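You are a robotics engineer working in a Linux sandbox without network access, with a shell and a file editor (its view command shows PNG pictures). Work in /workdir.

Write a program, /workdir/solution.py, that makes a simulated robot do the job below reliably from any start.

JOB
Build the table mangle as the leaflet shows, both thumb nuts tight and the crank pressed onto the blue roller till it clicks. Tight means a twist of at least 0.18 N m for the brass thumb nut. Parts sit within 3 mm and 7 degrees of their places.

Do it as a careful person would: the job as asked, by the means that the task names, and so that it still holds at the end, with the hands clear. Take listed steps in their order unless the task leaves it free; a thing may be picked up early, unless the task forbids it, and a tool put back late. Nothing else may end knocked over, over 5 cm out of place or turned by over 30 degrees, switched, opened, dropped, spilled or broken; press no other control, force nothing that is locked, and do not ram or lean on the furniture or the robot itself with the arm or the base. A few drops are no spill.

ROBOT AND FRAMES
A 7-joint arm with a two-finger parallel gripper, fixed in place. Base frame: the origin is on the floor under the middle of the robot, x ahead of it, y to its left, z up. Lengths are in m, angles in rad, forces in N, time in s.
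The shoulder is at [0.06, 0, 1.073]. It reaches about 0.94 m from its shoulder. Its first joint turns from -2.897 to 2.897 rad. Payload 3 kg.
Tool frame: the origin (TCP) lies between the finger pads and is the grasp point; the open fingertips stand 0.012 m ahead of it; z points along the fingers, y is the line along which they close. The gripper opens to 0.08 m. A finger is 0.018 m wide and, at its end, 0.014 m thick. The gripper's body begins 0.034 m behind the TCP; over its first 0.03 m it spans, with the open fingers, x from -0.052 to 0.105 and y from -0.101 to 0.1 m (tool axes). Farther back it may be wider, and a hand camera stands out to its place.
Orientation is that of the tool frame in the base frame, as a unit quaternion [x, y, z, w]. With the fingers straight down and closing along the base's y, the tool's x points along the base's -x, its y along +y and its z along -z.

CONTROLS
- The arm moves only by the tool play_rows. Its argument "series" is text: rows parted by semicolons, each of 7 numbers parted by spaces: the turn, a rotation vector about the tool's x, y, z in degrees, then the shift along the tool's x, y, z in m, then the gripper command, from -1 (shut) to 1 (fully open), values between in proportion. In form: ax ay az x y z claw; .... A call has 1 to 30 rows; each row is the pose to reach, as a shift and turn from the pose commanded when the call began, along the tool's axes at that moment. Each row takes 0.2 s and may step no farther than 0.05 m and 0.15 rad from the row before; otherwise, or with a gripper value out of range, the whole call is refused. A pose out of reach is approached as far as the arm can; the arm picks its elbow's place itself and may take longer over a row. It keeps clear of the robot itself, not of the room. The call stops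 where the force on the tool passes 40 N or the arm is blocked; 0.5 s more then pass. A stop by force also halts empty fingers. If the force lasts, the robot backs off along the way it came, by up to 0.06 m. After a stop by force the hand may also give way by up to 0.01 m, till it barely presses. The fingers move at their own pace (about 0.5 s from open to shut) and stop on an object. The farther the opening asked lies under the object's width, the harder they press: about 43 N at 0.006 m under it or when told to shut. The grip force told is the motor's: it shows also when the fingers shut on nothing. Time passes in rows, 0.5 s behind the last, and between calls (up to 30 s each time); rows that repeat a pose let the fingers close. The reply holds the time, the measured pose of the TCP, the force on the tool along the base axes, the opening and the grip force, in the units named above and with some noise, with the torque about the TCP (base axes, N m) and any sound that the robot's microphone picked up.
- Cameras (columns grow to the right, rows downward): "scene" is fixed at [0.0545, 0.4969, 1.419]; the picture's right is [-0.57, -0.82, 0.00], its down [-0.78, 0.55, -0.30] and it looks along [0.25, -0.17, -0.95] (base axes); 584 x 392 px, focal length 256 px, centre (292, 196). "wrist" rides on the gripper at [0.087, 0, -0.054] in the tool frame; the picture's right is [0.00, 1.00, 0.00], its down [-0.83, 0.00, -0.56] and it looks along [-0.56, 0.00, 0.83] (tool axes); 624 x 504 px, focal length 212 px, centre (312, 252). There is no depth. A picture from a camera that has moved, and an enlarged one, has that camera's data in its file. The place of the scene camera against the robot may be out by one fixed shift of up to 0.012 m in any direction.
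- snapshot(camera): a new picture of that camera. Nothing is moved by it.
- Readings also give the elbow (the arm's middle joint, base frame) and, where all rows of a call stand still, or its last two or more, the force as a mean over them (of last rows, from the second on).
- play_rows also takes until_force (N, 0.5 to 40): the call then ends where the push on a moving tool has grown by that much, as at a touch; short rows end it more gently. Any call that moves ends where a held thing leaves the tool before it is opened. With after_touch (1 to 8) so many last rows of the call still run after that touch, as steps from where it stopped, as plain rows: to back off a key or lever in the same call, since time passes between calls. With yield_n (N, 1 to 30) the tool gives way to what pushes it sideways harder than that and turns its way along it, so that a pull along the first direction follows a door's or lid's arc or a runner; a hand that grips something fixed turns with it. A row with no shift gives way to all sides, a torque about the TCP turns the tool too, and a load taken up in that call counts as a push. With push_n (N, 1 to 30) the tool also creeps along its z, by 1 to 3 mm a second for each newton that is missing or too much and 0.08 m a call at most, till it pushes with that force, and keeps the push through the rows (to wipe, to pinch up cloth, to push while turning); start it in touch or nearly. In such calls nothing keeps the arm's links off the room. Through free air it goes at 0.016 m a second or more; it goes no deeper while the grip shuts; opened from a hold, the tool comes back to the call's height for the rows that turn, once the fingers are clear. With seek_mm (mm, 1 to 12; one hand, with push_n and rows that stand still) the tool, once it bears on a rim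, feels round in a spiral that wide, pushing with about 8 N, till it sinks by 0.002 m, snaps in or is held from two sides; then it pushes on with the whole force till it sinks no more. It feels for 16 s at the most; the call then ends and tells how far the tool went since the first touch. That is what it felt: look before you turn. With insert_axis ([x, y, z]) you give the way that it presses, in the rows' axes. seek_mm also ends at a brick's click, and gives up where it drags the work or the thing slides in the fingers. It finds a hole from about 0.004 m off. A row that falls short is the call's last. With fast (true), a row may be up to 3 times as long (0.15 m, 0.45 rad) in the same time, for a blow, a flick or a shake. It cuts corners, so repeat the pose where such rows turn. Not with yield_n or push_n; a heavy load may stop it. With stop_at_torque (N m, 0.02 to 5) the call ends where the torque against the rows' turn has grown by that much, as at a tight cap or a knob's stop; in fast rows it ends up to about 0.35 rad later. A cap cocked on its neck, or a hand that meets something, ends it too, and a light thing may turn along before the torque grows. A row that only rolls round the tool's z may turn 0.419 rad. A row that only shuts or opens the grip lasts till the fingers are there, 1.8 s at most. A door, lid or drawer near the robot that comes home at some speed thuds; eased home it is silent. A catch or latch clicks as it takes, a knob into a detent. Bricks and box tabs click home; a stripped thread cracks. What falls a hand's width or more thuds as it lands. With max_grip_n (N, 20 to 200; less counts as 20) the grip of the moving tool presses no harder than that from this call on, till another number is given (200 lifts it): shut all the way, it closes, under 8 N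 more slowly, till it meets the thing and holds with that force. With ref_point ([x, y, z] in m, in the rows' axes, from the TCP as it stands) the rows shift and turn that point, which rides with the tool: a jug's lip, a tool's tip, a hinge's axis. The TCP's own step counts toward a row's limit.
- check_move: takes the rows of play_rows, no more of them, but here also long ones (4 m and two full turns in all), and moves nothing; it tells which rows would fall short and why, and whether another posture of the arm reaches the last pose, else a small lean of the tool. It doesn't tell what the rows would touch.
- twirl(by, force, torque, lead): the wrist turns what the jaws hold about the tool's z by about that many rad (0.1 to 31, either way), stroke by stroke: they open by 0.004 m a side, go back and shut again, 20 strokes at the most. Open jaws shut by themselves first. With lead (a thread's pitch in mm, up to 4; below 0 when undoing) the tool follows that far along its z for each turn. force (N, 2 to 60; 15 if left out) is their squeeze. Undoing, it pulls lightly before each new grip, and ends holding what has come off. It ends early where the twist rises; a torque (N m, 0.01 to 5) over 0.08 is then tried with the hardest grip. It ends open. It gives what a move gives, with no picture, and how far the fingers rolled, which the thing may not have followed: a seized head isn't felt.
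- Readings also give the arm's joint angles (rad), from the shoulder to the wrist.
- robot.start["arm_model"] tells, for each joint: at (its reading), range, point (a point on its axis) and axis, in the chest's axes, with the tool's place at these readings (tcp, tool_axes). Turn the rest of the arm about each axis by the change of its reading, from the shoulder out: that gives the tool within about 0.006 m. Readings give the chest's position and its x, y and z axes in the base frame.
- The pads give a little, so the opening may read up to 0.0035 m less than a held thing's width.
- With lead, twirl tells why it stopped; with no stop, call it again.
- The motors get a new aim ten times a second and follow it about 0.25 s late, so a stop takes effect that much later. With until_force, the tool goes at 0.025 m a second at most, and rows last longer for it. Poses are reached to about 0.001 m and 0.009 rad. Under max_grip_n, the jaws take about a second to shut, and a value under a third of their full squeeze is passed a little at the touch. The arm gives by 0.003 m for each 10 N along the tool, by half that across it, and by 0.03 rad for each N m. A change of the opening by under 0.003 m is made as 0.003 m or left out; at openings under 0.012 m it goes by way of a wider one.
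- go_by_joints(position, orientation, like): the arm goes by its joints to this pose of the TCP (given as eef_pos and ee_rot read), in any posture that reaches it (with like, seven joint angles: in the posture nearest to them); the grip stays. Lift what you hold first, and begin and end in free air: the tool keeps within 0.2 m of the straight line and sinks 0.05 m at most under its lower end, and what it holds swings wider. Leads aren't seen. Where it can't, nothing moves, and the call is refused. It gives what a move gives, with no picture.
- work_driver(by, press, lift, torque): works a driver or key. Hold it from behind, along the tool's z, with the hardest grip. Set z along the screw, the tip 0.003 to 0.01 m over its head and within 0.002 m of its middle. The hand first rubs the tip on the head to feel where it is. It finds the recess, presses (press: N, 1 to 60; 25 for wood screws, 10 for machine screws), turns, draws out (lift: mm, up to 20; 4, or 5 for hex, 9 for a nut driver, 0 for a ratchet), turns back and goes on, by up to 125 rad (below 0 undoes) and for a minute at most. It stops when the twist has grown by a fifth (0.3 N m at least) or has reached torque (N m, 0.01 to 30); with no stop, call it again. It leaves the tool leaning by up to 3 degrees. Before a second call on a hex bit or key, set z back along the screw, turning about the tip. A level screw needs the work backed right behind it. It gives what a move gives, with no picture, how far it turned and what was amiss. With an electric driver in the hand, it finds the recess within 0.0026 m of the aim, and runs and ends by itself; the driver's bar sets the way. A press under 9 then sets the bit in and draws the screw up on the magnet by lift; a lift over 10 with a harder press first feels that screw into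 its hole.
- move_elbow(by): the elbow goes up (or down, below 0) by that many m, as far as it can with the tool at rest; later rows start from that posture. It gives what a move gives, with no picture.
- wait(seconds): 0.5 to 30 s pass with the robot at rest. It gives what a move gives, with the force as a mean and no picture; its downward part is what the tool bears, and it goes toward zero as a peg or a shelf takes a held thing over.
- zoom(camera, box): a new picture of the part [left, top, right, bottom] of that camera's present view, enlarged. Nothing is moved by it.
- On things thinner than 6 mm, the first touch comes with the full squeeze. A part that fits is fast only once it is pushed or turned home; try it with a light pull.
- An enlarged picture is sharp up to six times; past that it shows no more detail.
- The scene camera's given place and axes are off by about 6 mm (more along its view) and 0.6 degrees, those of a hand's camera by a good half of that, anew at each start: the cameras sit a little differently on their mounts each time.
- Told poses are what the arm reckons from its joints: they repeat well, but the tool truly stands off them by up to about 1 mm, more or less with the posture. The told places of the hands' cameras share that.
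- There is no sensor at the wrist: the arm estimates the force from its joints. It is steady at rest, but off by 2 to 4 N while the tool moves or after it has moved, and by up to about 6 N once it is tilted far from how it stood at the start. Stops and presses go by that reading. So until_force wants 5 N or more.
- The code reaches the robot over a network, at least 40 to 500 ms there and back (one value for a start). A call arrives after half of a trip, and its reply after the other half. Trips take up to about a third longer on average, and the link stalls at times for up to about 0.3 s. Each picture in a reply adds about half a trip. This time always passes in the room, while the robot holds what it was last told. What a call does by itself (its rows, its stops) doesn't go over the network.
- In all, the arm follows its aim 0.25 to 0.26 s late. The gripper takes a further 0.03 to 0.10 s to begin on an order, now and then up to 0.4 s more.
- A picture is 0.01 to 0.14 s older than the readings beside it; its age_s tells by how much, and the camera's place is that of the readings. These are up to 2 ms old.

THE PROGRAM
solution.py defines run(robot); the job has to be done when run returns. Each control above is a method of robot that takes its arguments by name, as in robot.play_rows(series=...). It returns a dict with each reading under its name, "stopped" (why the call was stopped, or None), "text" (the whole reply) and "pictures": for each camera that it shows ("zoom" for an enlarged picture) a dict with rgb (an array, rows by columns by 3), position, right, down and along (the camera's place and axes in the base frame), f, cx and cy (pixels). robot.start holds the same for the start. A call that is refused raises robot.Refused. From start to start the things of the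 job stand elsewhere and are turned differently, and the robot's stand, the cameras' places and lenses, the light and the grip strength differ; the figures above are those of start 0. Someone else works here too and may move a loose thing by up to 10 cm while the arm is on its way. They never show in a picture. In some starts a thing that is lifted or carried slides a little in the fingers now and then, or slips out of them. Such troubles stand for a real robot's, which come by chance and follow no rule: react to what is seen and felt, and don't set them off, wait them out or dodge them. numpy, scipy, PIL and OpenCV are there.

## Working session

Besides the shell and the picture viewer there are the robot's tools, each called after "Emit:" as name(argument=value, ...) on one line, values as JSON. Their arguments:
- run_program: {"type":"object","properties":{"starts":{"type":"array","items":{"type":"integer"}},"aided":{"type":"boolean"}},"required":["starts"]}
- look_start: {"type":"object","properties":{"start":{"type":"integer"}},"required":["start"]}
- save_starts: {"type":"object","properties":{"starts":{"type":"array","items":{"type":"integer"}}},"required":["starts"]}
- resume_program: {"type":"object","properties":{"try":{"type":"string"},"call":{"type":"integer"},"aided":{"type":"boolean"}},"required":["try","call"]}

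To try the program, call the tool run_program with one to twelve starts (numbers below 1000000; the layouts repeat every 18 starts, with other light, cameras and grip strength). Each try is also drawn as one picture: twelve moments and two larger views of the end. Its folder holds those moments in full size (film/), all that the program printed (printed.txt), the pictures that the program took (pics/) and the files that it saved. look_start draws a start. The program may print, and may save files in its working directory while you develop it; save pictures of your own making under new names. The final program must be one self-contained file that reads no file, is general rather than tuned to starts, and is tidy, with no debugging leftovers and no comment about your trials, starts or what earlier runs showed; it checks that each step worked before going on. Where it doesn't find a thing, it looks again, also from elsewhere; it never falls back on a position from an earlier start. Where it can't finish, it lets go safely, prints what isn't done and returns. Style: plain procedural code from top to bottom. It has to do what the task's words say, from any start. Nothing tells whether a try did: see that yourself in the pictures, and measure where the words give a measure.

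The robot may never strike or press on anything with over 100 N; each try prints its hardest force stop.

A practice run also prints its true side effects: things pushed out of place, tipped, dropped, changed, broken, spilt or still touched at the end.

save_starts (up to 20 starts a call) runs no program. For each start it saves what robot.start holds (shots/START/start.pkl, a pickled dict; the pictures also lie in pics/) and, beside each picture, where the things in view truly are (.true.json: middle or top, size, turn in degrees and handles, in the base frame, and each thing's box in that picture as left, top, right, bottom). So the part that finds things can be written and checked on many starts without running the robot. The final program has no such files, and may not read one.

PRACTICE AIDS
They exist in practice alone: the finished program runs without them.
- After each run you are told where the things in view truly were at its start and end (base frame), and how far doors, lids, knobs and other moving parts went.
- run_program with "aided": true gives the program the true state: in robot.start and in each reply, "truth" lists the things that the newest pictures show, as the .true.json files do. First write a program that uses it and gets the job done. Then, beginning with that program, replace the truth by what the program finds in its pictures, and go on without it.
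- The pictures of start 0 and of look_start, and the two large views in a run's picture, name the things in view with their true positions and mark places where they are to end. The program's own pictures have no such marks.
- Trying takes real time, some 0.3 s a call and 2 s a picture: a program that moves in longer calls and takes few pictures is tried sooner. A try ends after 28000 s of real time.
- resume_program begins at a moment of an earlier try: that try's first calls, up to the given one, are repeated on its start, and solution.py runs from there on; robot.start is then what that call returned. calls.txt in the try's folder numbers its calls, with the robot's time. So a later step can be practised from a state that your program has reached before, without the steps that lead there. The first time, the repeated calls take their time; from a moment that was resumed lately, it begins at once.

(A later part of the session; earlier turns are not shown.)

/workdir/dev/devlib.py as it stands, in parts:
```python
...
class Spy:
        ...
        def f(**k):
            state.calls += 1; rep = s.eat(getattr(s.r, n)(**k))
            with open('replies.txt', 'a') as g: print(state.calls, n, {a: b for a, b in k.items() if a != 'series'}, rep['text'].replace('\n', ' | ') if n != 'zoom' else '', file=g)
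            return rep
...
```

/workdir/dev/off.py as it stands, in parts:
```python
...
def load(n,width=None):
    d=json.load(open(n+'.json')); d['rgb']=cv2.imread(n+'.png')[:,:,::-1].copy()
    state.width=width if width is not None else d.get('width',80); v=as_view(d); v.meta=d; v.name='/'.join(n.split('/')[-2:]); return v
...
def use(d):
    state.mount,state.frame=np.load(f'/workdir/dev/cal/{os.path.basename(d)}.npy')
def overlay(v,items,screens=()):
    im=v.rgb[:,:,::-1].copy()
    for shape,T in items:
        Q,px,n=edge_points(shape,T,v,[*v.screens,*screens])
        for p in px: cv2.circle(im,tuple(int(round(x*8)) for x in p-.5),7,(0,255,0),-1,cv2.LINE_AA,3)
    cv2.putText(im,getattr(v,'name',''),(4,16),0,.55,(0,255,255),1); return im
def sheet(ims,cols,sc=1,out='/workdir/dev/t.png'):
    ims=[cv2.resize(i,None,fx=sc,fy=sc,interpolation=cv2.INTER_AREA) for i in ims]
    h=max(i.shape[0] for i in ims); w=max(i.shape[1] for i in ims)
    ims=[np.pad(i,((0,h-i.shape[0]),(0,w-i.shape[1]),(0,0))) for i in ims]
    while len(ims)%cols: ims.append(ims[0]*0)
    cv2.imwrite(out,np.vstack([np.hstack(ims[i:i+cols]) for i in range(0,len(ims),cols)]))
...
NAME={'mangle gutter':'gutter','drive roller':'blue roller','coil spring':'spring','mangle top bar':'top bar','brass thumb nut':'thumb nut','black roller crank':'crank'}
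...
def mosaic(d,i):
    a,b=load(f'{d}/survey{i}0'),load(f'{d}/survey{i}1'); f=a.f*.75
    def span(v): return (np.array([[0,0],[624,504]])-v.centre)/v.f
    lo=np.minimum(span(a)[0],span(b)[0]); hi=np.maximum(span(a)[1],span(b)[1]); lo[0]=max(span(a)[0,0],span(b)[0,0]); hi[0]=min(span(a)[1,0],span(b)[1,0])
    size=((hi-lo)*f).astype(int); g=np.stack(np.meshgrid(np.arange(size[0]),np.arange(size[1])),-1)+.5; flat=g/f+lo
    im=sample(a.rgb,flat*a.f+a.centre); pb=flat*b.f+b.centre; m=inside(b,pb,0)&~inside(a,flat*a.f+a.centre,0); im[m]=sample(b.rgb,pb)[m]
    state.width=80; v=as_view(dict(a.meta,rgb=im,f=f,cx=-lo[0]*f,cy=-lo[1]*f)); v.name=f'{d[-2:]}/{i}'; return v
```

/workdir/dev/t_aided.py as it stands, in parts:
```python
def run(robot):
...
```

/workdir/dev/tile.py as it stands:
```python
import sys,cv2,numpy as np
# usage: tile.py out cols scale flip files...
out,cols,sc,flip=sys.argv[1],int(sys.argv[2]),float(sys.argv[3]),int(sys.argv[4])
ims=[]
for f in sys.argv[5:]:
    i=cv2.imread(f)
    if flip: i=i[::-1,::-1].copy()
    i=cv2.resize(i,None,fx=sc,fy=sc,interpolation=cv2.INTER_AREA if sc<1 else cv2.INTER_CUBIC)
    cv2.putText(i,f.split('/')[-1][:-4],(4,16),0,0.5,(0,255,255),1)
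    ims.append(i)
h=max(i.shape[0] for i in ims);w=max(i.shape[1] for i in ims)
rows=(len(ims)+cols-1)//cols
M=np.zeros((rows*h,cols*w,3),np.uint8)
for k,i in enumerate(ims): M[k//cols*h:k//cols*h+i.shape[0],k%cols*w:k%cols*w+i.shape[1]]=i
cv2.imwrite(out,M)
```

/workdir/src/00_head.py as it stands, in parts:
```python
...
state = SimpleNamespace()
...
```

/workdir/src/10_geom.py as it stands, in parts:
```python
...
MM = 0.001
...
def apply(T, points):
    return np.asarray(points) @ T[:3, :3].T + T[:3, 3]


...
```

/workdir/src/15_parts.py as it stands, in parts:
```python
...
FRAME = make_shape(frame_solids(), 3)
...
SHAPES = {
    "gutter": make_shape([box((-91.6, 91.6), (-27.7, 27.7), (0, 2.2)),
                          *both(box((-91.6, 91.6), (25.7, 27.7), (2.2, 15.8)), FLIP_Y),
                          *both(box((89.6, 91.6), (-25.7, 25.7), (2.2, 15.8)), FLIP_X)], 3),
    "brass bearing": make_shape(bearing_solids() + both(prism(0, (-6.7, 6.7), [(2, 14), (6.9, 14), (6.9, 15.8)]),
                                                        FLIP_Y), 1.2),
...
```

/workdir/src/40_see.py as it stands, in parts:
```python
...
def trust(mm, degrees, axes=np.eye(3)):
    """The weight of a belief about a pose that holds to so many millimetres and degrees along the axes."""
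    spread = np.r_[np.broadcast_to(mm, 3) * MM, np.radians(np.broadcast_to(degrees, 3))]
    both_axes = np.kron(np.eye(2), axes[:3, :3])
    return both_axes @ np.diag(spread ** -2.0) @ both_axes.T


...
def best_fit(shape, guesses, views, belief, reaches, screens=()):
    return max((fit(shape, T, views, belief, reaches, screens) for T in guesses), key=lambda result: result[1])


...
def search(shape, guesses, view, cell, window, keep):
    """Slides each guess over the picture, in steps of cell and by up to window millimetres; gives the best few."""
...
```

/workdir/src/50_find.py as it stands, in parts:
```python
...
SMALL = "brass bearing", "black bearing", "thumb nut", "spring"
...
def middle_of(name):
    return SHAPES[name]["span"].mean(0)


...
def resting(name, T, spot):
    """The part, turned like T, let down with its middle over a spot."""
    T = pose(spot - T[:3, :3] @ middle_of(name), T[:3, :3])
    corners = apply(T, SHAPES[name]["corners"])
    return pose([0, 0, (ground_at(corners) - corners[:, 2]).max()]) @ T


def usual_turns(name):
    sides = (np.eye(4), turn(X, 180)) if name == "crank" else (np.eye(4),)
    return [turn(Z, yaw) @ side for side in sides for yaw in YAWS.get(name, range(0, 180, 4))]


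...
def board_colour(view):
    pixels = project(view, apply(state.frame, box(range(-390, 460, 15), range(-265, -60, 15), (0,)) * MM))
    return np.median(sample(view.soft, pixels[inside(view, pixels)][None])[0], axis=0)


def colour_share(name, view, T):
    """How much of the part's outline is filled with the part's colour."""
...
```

```bash
cd /workdir && cat runs/012_start7/log.txt; sed -n '26,29p' runs/012_start7/replies.txt | cut -c1-700; cat > dev/sh.py <<'E'
import sys,glob,subprocess
# usage: sh.py rundir first last [cols scale]
d,a,b=sys.argv[1],int(sys.argv[2]),int(sys.argv[3])
fs=[f for f in sorted(glob.glob(d+'/s[0-9]*.jpg')) if a<=int(f.split('/')[-1][1:-4])<=b]
subprocess.run(['python','dev/tile.py','dev/t.png',*(sys.argv[4:6] or ['3','0.8']),'0',*fs])
E
python dev/sh.py runs/012_start7 0 99
```

```text
[2] overview 0 0.9228661345173432
[12] calibrated [0.86 0.86 0.82 0.74 0.8 ] chi 13 [ 1.71  2.31 -0.69 -0.45  0.06  0.1 ]
[18] CHECKPOINT
[18] ===== gutter
[22] seen 0.59 1.00 [   0.39   -1.69   -0.25    2.08    3.24 -177.99]
[22] grip (22, 0, 18) tilt 0 69.4
[24] hover fit 0.54 [ 0.44  0.26 -0.36 -0.36  0.43 -0.84]
[26] feel 29.6 left 0.3 F [-0.3 -1.7  0.5] None
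[27] gripped w 55.4 of 55.4 F [-0.3 -1.6  0.4] [ 0.61 -0.31  0.35 -0.05 -0.19  0.05]
[29] in hand 0.77/0.77 w 55.4 [-3.81 -0.06  0.69 -0.09  1.05  0.69]
[29] seat room -1.0
[29] TROUBLE the hand has no room to put the gutter in as it holds it
[31] gutter [   0.1 -110.4  208.7] 1 -91
[31] plain roller [315.1  12.9  18.7] 90 -88
[31] blue roller [326.3 -61.9  18.7] 90 -92
[31] brass bearing [-311.6 -188.7    6.7] 0 -58
[31] black bearing [-303.  -104.5   11.7] 0 -83
[31] spring [-169.7  -62.3   11.7] 0 0
[31] brass bearing [  35.6 -255.8    6.7] 0 180
[31] black bearing [-132.3 -147.6   11.7] 0 157
[31] spring [-375.9 -232.8   11.7] 0 -64
[31] top bar [-245.7   54.5   12.7] 0 0
[31] feed shelf [-229.8 -180.3   27.7] 0 -90
[31] thumb nut [-366.7  -64.6    7.7] 0 178
[31] thumb nut [-101.4 -259.1    7.7] 0 34
[31] crank [ 266.5 -190.9    9.7] 89 88
26 play_rows {'until_force': 8} t: 44.9 | eef_pos: [0.4911, 0.0216, 0.7475] | ee_rot: [0.708, -0.706, 0.001, 0.004] | ft_force: [-0.3, -1.7, 0.5] | ft_torque: [0.18, -0.06, -0.07] | grip_width: 0.069 | finger_force: 0.0 | joint angles: [-0.206, 0.456, 0.164, 2.539, -0.475, 0.176, -1.161] | elbow: [0.2702, -0.0299, 1.321] | joints allow a turn about the tool's z of: [4.363, -2.967] | chest position: [-0.0002, -0.0001, 1.073] | chest axes: [[1.0, 0.0, 0.0], [0.0, 1.0, 0.0], [0.0, 0.0, 1.0]]
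27 play_rows {} t: 46.5 | eef_pos: [0.4911, 0.0217, 0.7475] | ee_rot: [0.708, -0.706, 0.001, 0.004] | ft_force: [-0.3, -1.6, 0.4] | mean force: [-0.42, -1.64, 0.71] | ft_torque: [0.21, -0.07, -0.09] | grip_width: 0.0554 | finger_force: 37.4 | joint angles: [-0.206, 0.456, 0.164, 2.539, -0.475, 0.176, -1.161] | elbow: [0.2702, -0.0299, 1.321] | joints allow a turn about the tool's z of: [4.363, -2.967] | chest position: [-0.0002, -0.0001, 1.073] | chest axes: [[1.0, 0.0, 0.0], [0.0, 1.0, 0.0], [0.0, 0.0, 1.0]]
28 play_rows {} t: 48.3 | eef_pos: [0.4912, 0.0217, 0.785] | ee_rot: [0.708, -0.706, 0.001, 0.004] | ft_force: [-0.5, 0.0, -1.5] | ft_torque: [0.03, -0.03, -0.16] | grip_width: 0.0554 | finger_force: 37.1 | joint angles: [-0.3, 0.335, 0.278, 2.581, -0.389, 0.26, -1.232] | elbow: [0.2379, -0.0309, 1.3451] | joints allow a turn about the tool's z of: [4.363, -2.967] | chest position: [-0.0002, -0.0001, 1.073] | chest axes: [[1.0, 0.0, 0.0], [0.0, 1.0, 0.0], [0.0, 0.0, 1.0]]
29 zoom {'camera': 'wrist', 'box': [46, 0, 556, 412]} 
```

View /workdir/dev/t.png

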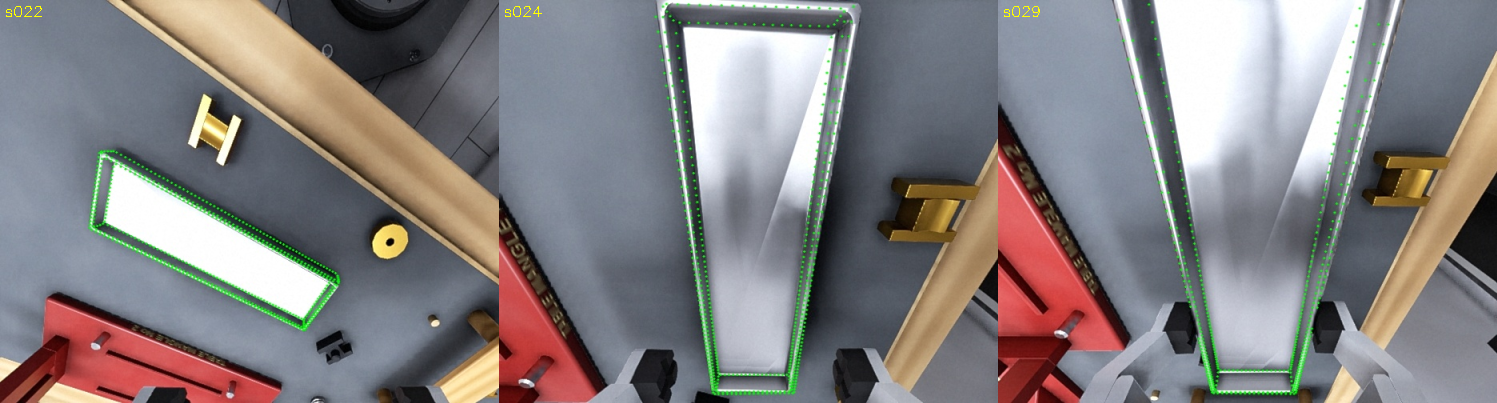

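```bash
cd /workdir && cat > dev/o_close.py <<'E'
exec(open('/workdir/dev/off.py').read())
state.debug=0; rng=np.random.default_rng(0); R={}; ims=[]
want=sys.argv[1].split(',')
for d in sorted(glob.glob('data/*')):
    use(d); state.grey=board_colour(mosaic(d,1))
    for f in sorted(glob.glob(d+'/close*.json')):
        v=load(f[:-5]); t=v.meta['truth']; n=NAME.get(t['name'],t['name'])
        if not any(w in n for w in want) or t['tilt'] not in (0,89) and not('roller' in n): continue
        c=np.array(t['centre']); spot=c+np.r_[rng.normal(0,.003,2),0]
        G=search(SHAPES[n],[resting(n,T,spot) for T in usual_turns(n)],v,1 if n in SMALL else 2,10,3)
        if not G: continue
        T,sh,H=best_fit(SHAPES[n],G,[v],trust((6,6,.3),(.1,.1,8)) if n!='crank' else trust((6,6,1),(3,3,8)),(3,2.5,2,1.5,1,.7,.5,.5),[(FRAME,state.frame)])
        e=(apply(T,middle_of(n))-c)/MM; R.setdefault(n,[]).append((sh,colour_share(n,v,T),np.linalg.norm(e[:2]),e[2]))
        ims.append((n,sh,overlay(v,[(SHAPES[n],T)])))
for n,r in R.items():
    r=np.array(r); print('%-14s'%n,len(r),'share',np.percentile(r[:,0],[0,10,50,100]),'col',np.percentile(r[:,1],[0,10,50]),'exy',np.percentile(r[:,2],[50,90,100]),'ez',np.percentile(r[:,3],[0,50,100]))
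out=[]
for n in R:
    L=sorted([x for x in ims if x[0]==n],key=lambda x:x[1]); out+=[L[0][2],L[1][2],L[len(L)//2][2]]
sheet(out,3,1)
E
export OMP_NUM_THREADS=1; python dev/o_close.py gutter,roller,bar,shelf,crank; cp dev/t.png dev/t2.png; python dev/o_close.py bearing,nut,spring
```

```text
top bar        14 share [0.74 0.81 0.87 0.93] col [0.59 0.62 0.85] exy [0.86 1.89 3.46] ez [-0.57 -0.    0.7 ]
feed shelf     14 share [0.7  0.75 0.88 0.97] col [1. 1. 1.] exy [0.89 1.54 1.73] ez [-1.2  -0.54 -0.24]
gutter         15 share [0.47 0.52 0.6  0.85] col [0.92 0.97 0.99] exy [2.57 5.09 8.49] ez [-0.83 -0.33  0.58]
plain roller   12 share [0.82 0.85 0.88 0.91] col [0.81 0.81 0.88] exy [0.71 1.63 2.2 ] ez [-0.75 -0.18  0.49]
blue roller    2 share [0.85 0.86 0.86 0.87] col [0.8  0.81 0.83] exy [0.62 0.78 0.83] ez [-0.45 -0.19  0.07]
crank          14 share [0.55 0.72 0.83 0.92] col [0.99 0.99 1.  ] exy [1.   1.47 1.48] ez [-0.05  0.18  1.48]
black bearing  22 share [0.03 0.95 0.96 0.98] col [0.42 0.94 1.  ] exy [ 0.7   1.44 14.01] ez [-2.19  0.12  0.61]
spring         29 share [0.66 0.72 0.79 0.86] col [0.78 0.86 0.95] exy [0.74 1.61 2.25] ez [-1.39 -0.52  0.23]
brass bearing  26 share [0.86 0.88 0.9  0.94] col [0.96 0.97 0.99] exy [0.65 1.24 1.75] ez [0.16 1.04 1.65]
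thumb nut      25 share [0.94 0.95 0.96 0.96] col [0.97 0.98 0.99] exy [0.73 1.37 2.1 ] ez [-0.3   0.28  0.92]
```

View /workdir/dev/t.png

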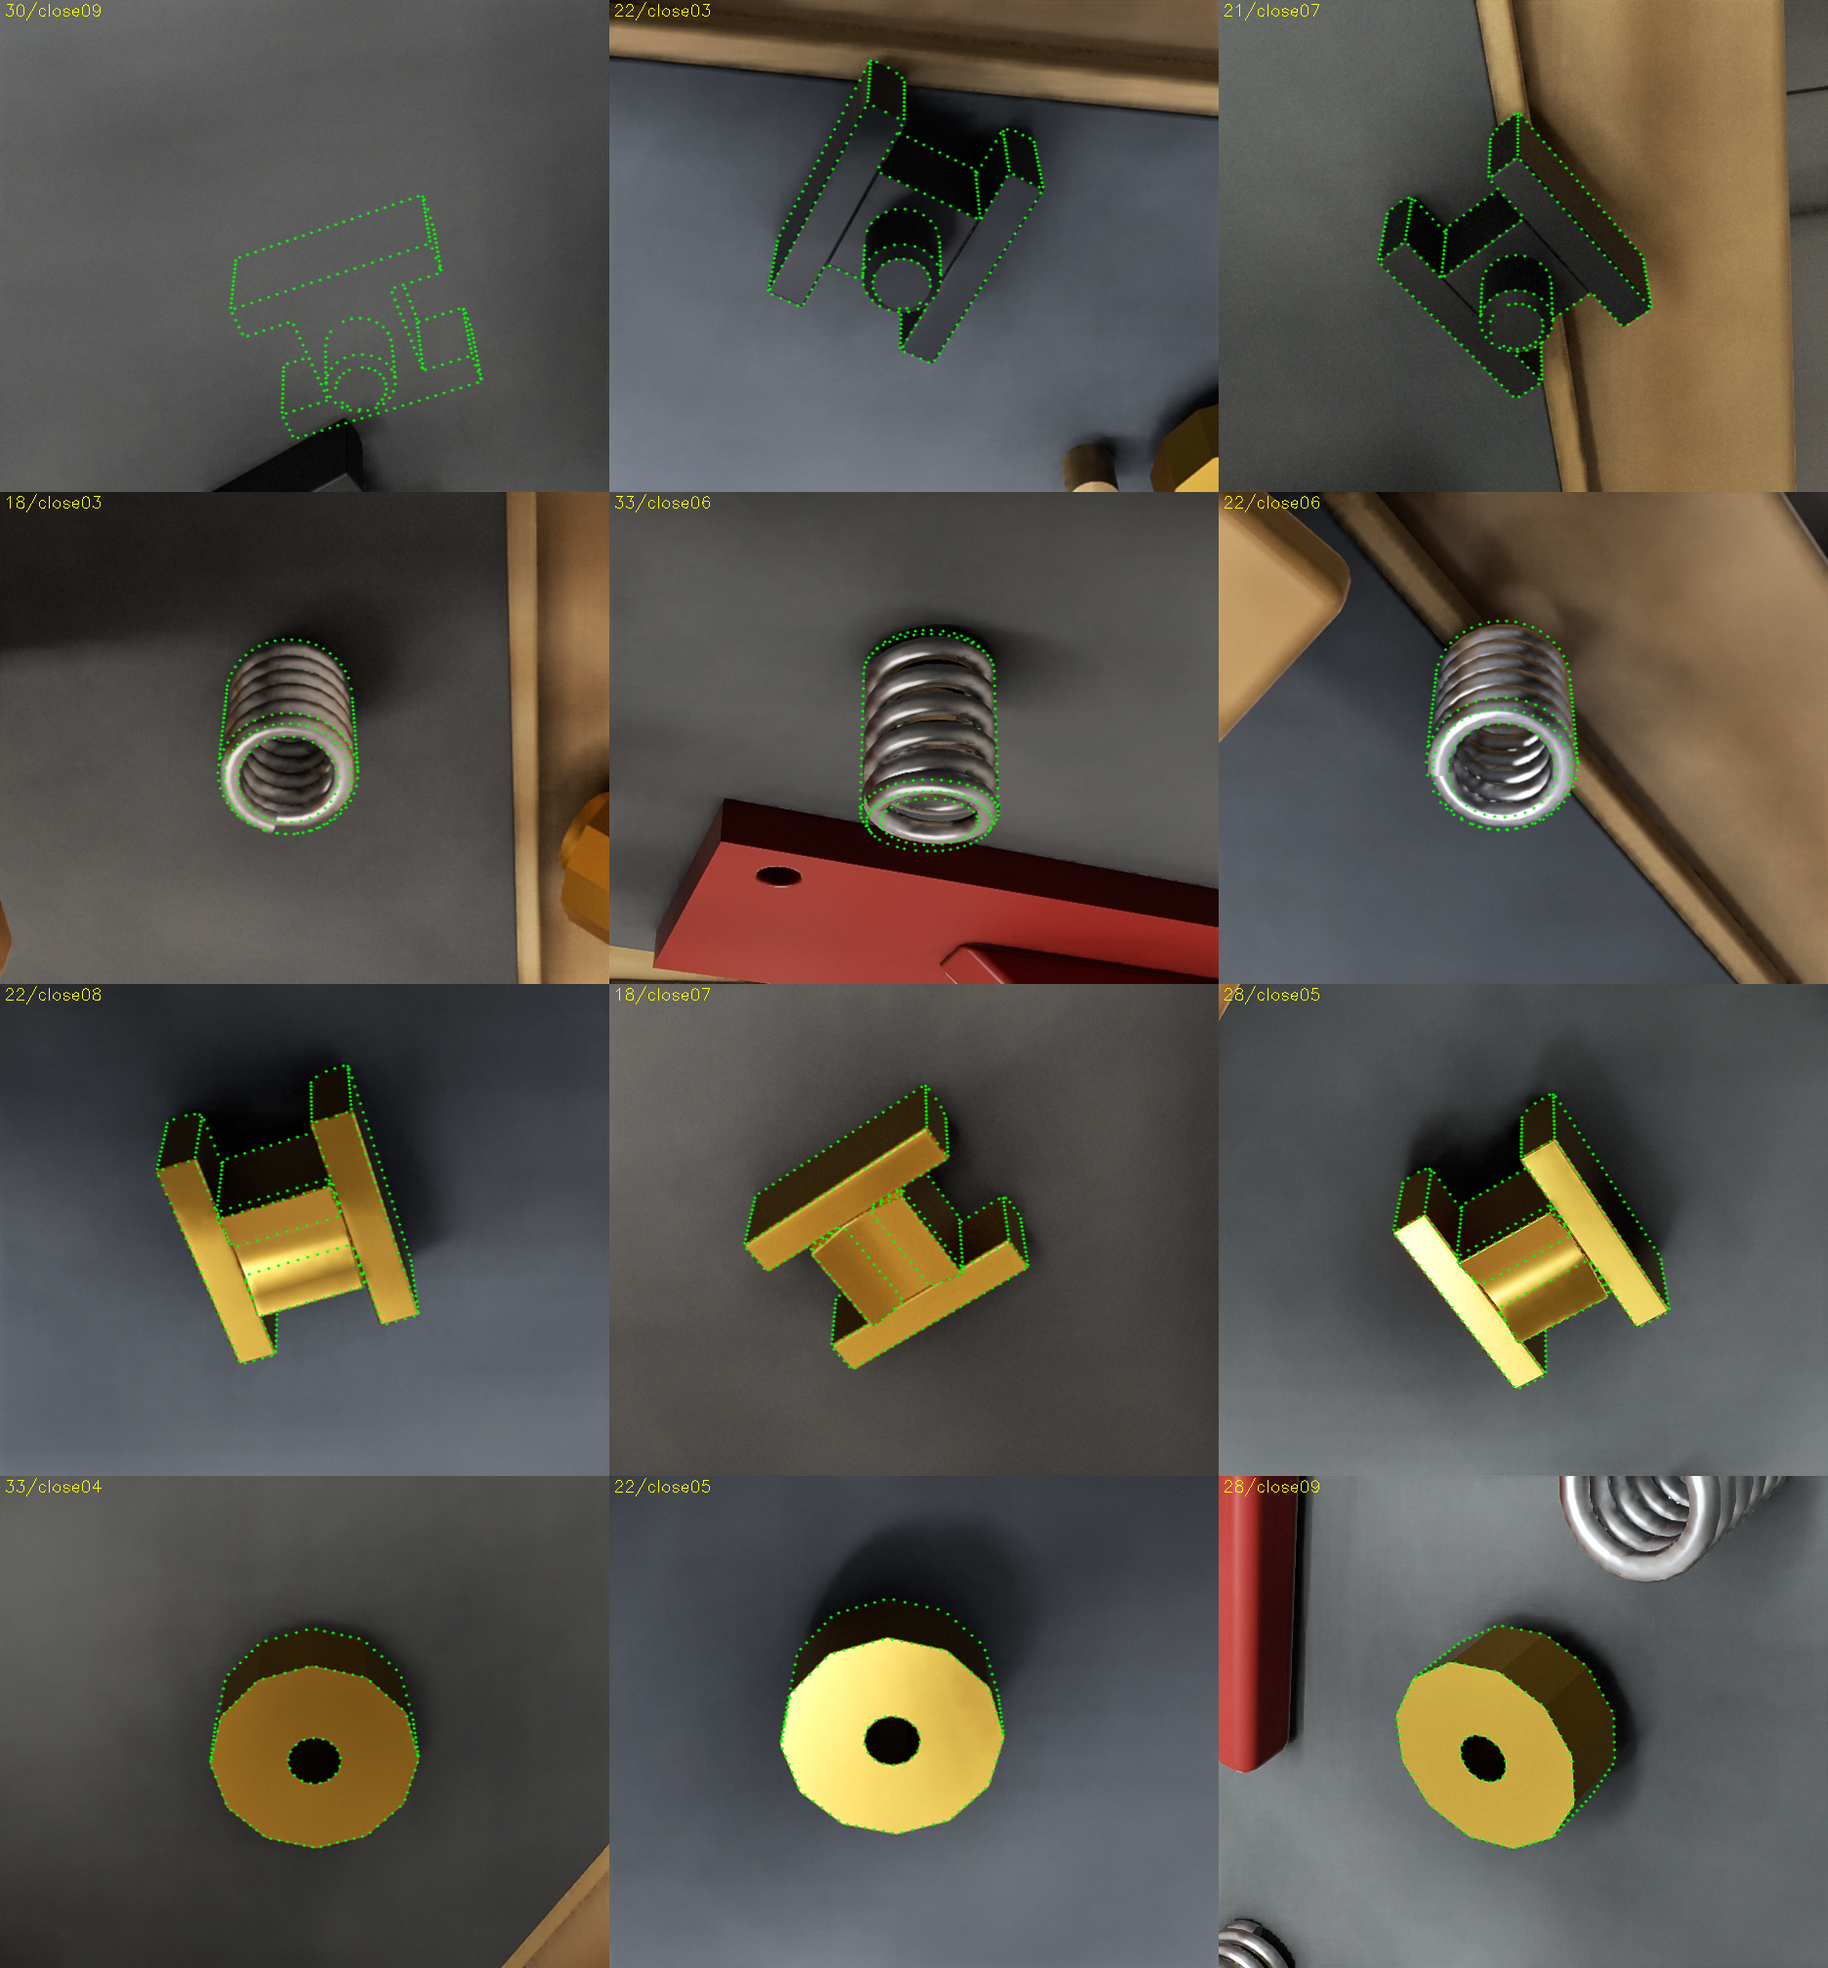

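```bash
cd /workdir; ls; ls src dev runs; wc -l src/*.py
```

```text
data
dev
pics
runs
shots
solution.py
src
start0
dev:
M7.npy
a1.py
a2.py
build.sh
cal
devlib.py
k1.py
lay.py
lib0.py
m_fing.py
m_frame.py
m_parts.py
m_scene0.png
m_scene1.png
meas.py
mont.py
o1.py
o2.py
o3.py
o_cal.py
o_close.py
o_sur.py
off.py
rect.py
sh.py
t.png
t2.png
t_aided.py
t_collect.py
tile.py

runs:
002_start1
003_start7
004_start7
005_start7
006_start7
007_start7
008_start7
009_start18
009_start29
010_start19
010_start20
010_start21
010_start22
010_start23
010_start24
010_start25
010_start26
010_start27
011_start28
011_start29
011_start30
011_start33
011_start34
012_start7

src:
00_head.py
10_geom.py
15_parts.py
20_kin.py
30_move.py
40_see.py
45_frame.py
50_find.py
55_room.py
60_look.py
70_grip.py
80_build.py
   23 src/00_head.py
  159 src/10_geom.py
   94 src/15_parts.py
   50 src/20_kin.py
  112 src/30_move.py
  160 src/40_see.py
   55 src/45_frame.py
  142 src/50_find.py
   73 src/55_room.py
  105 src/60_look.py
  154 src/70_grip.py
   65 src/80_build.py
 1192 total
```

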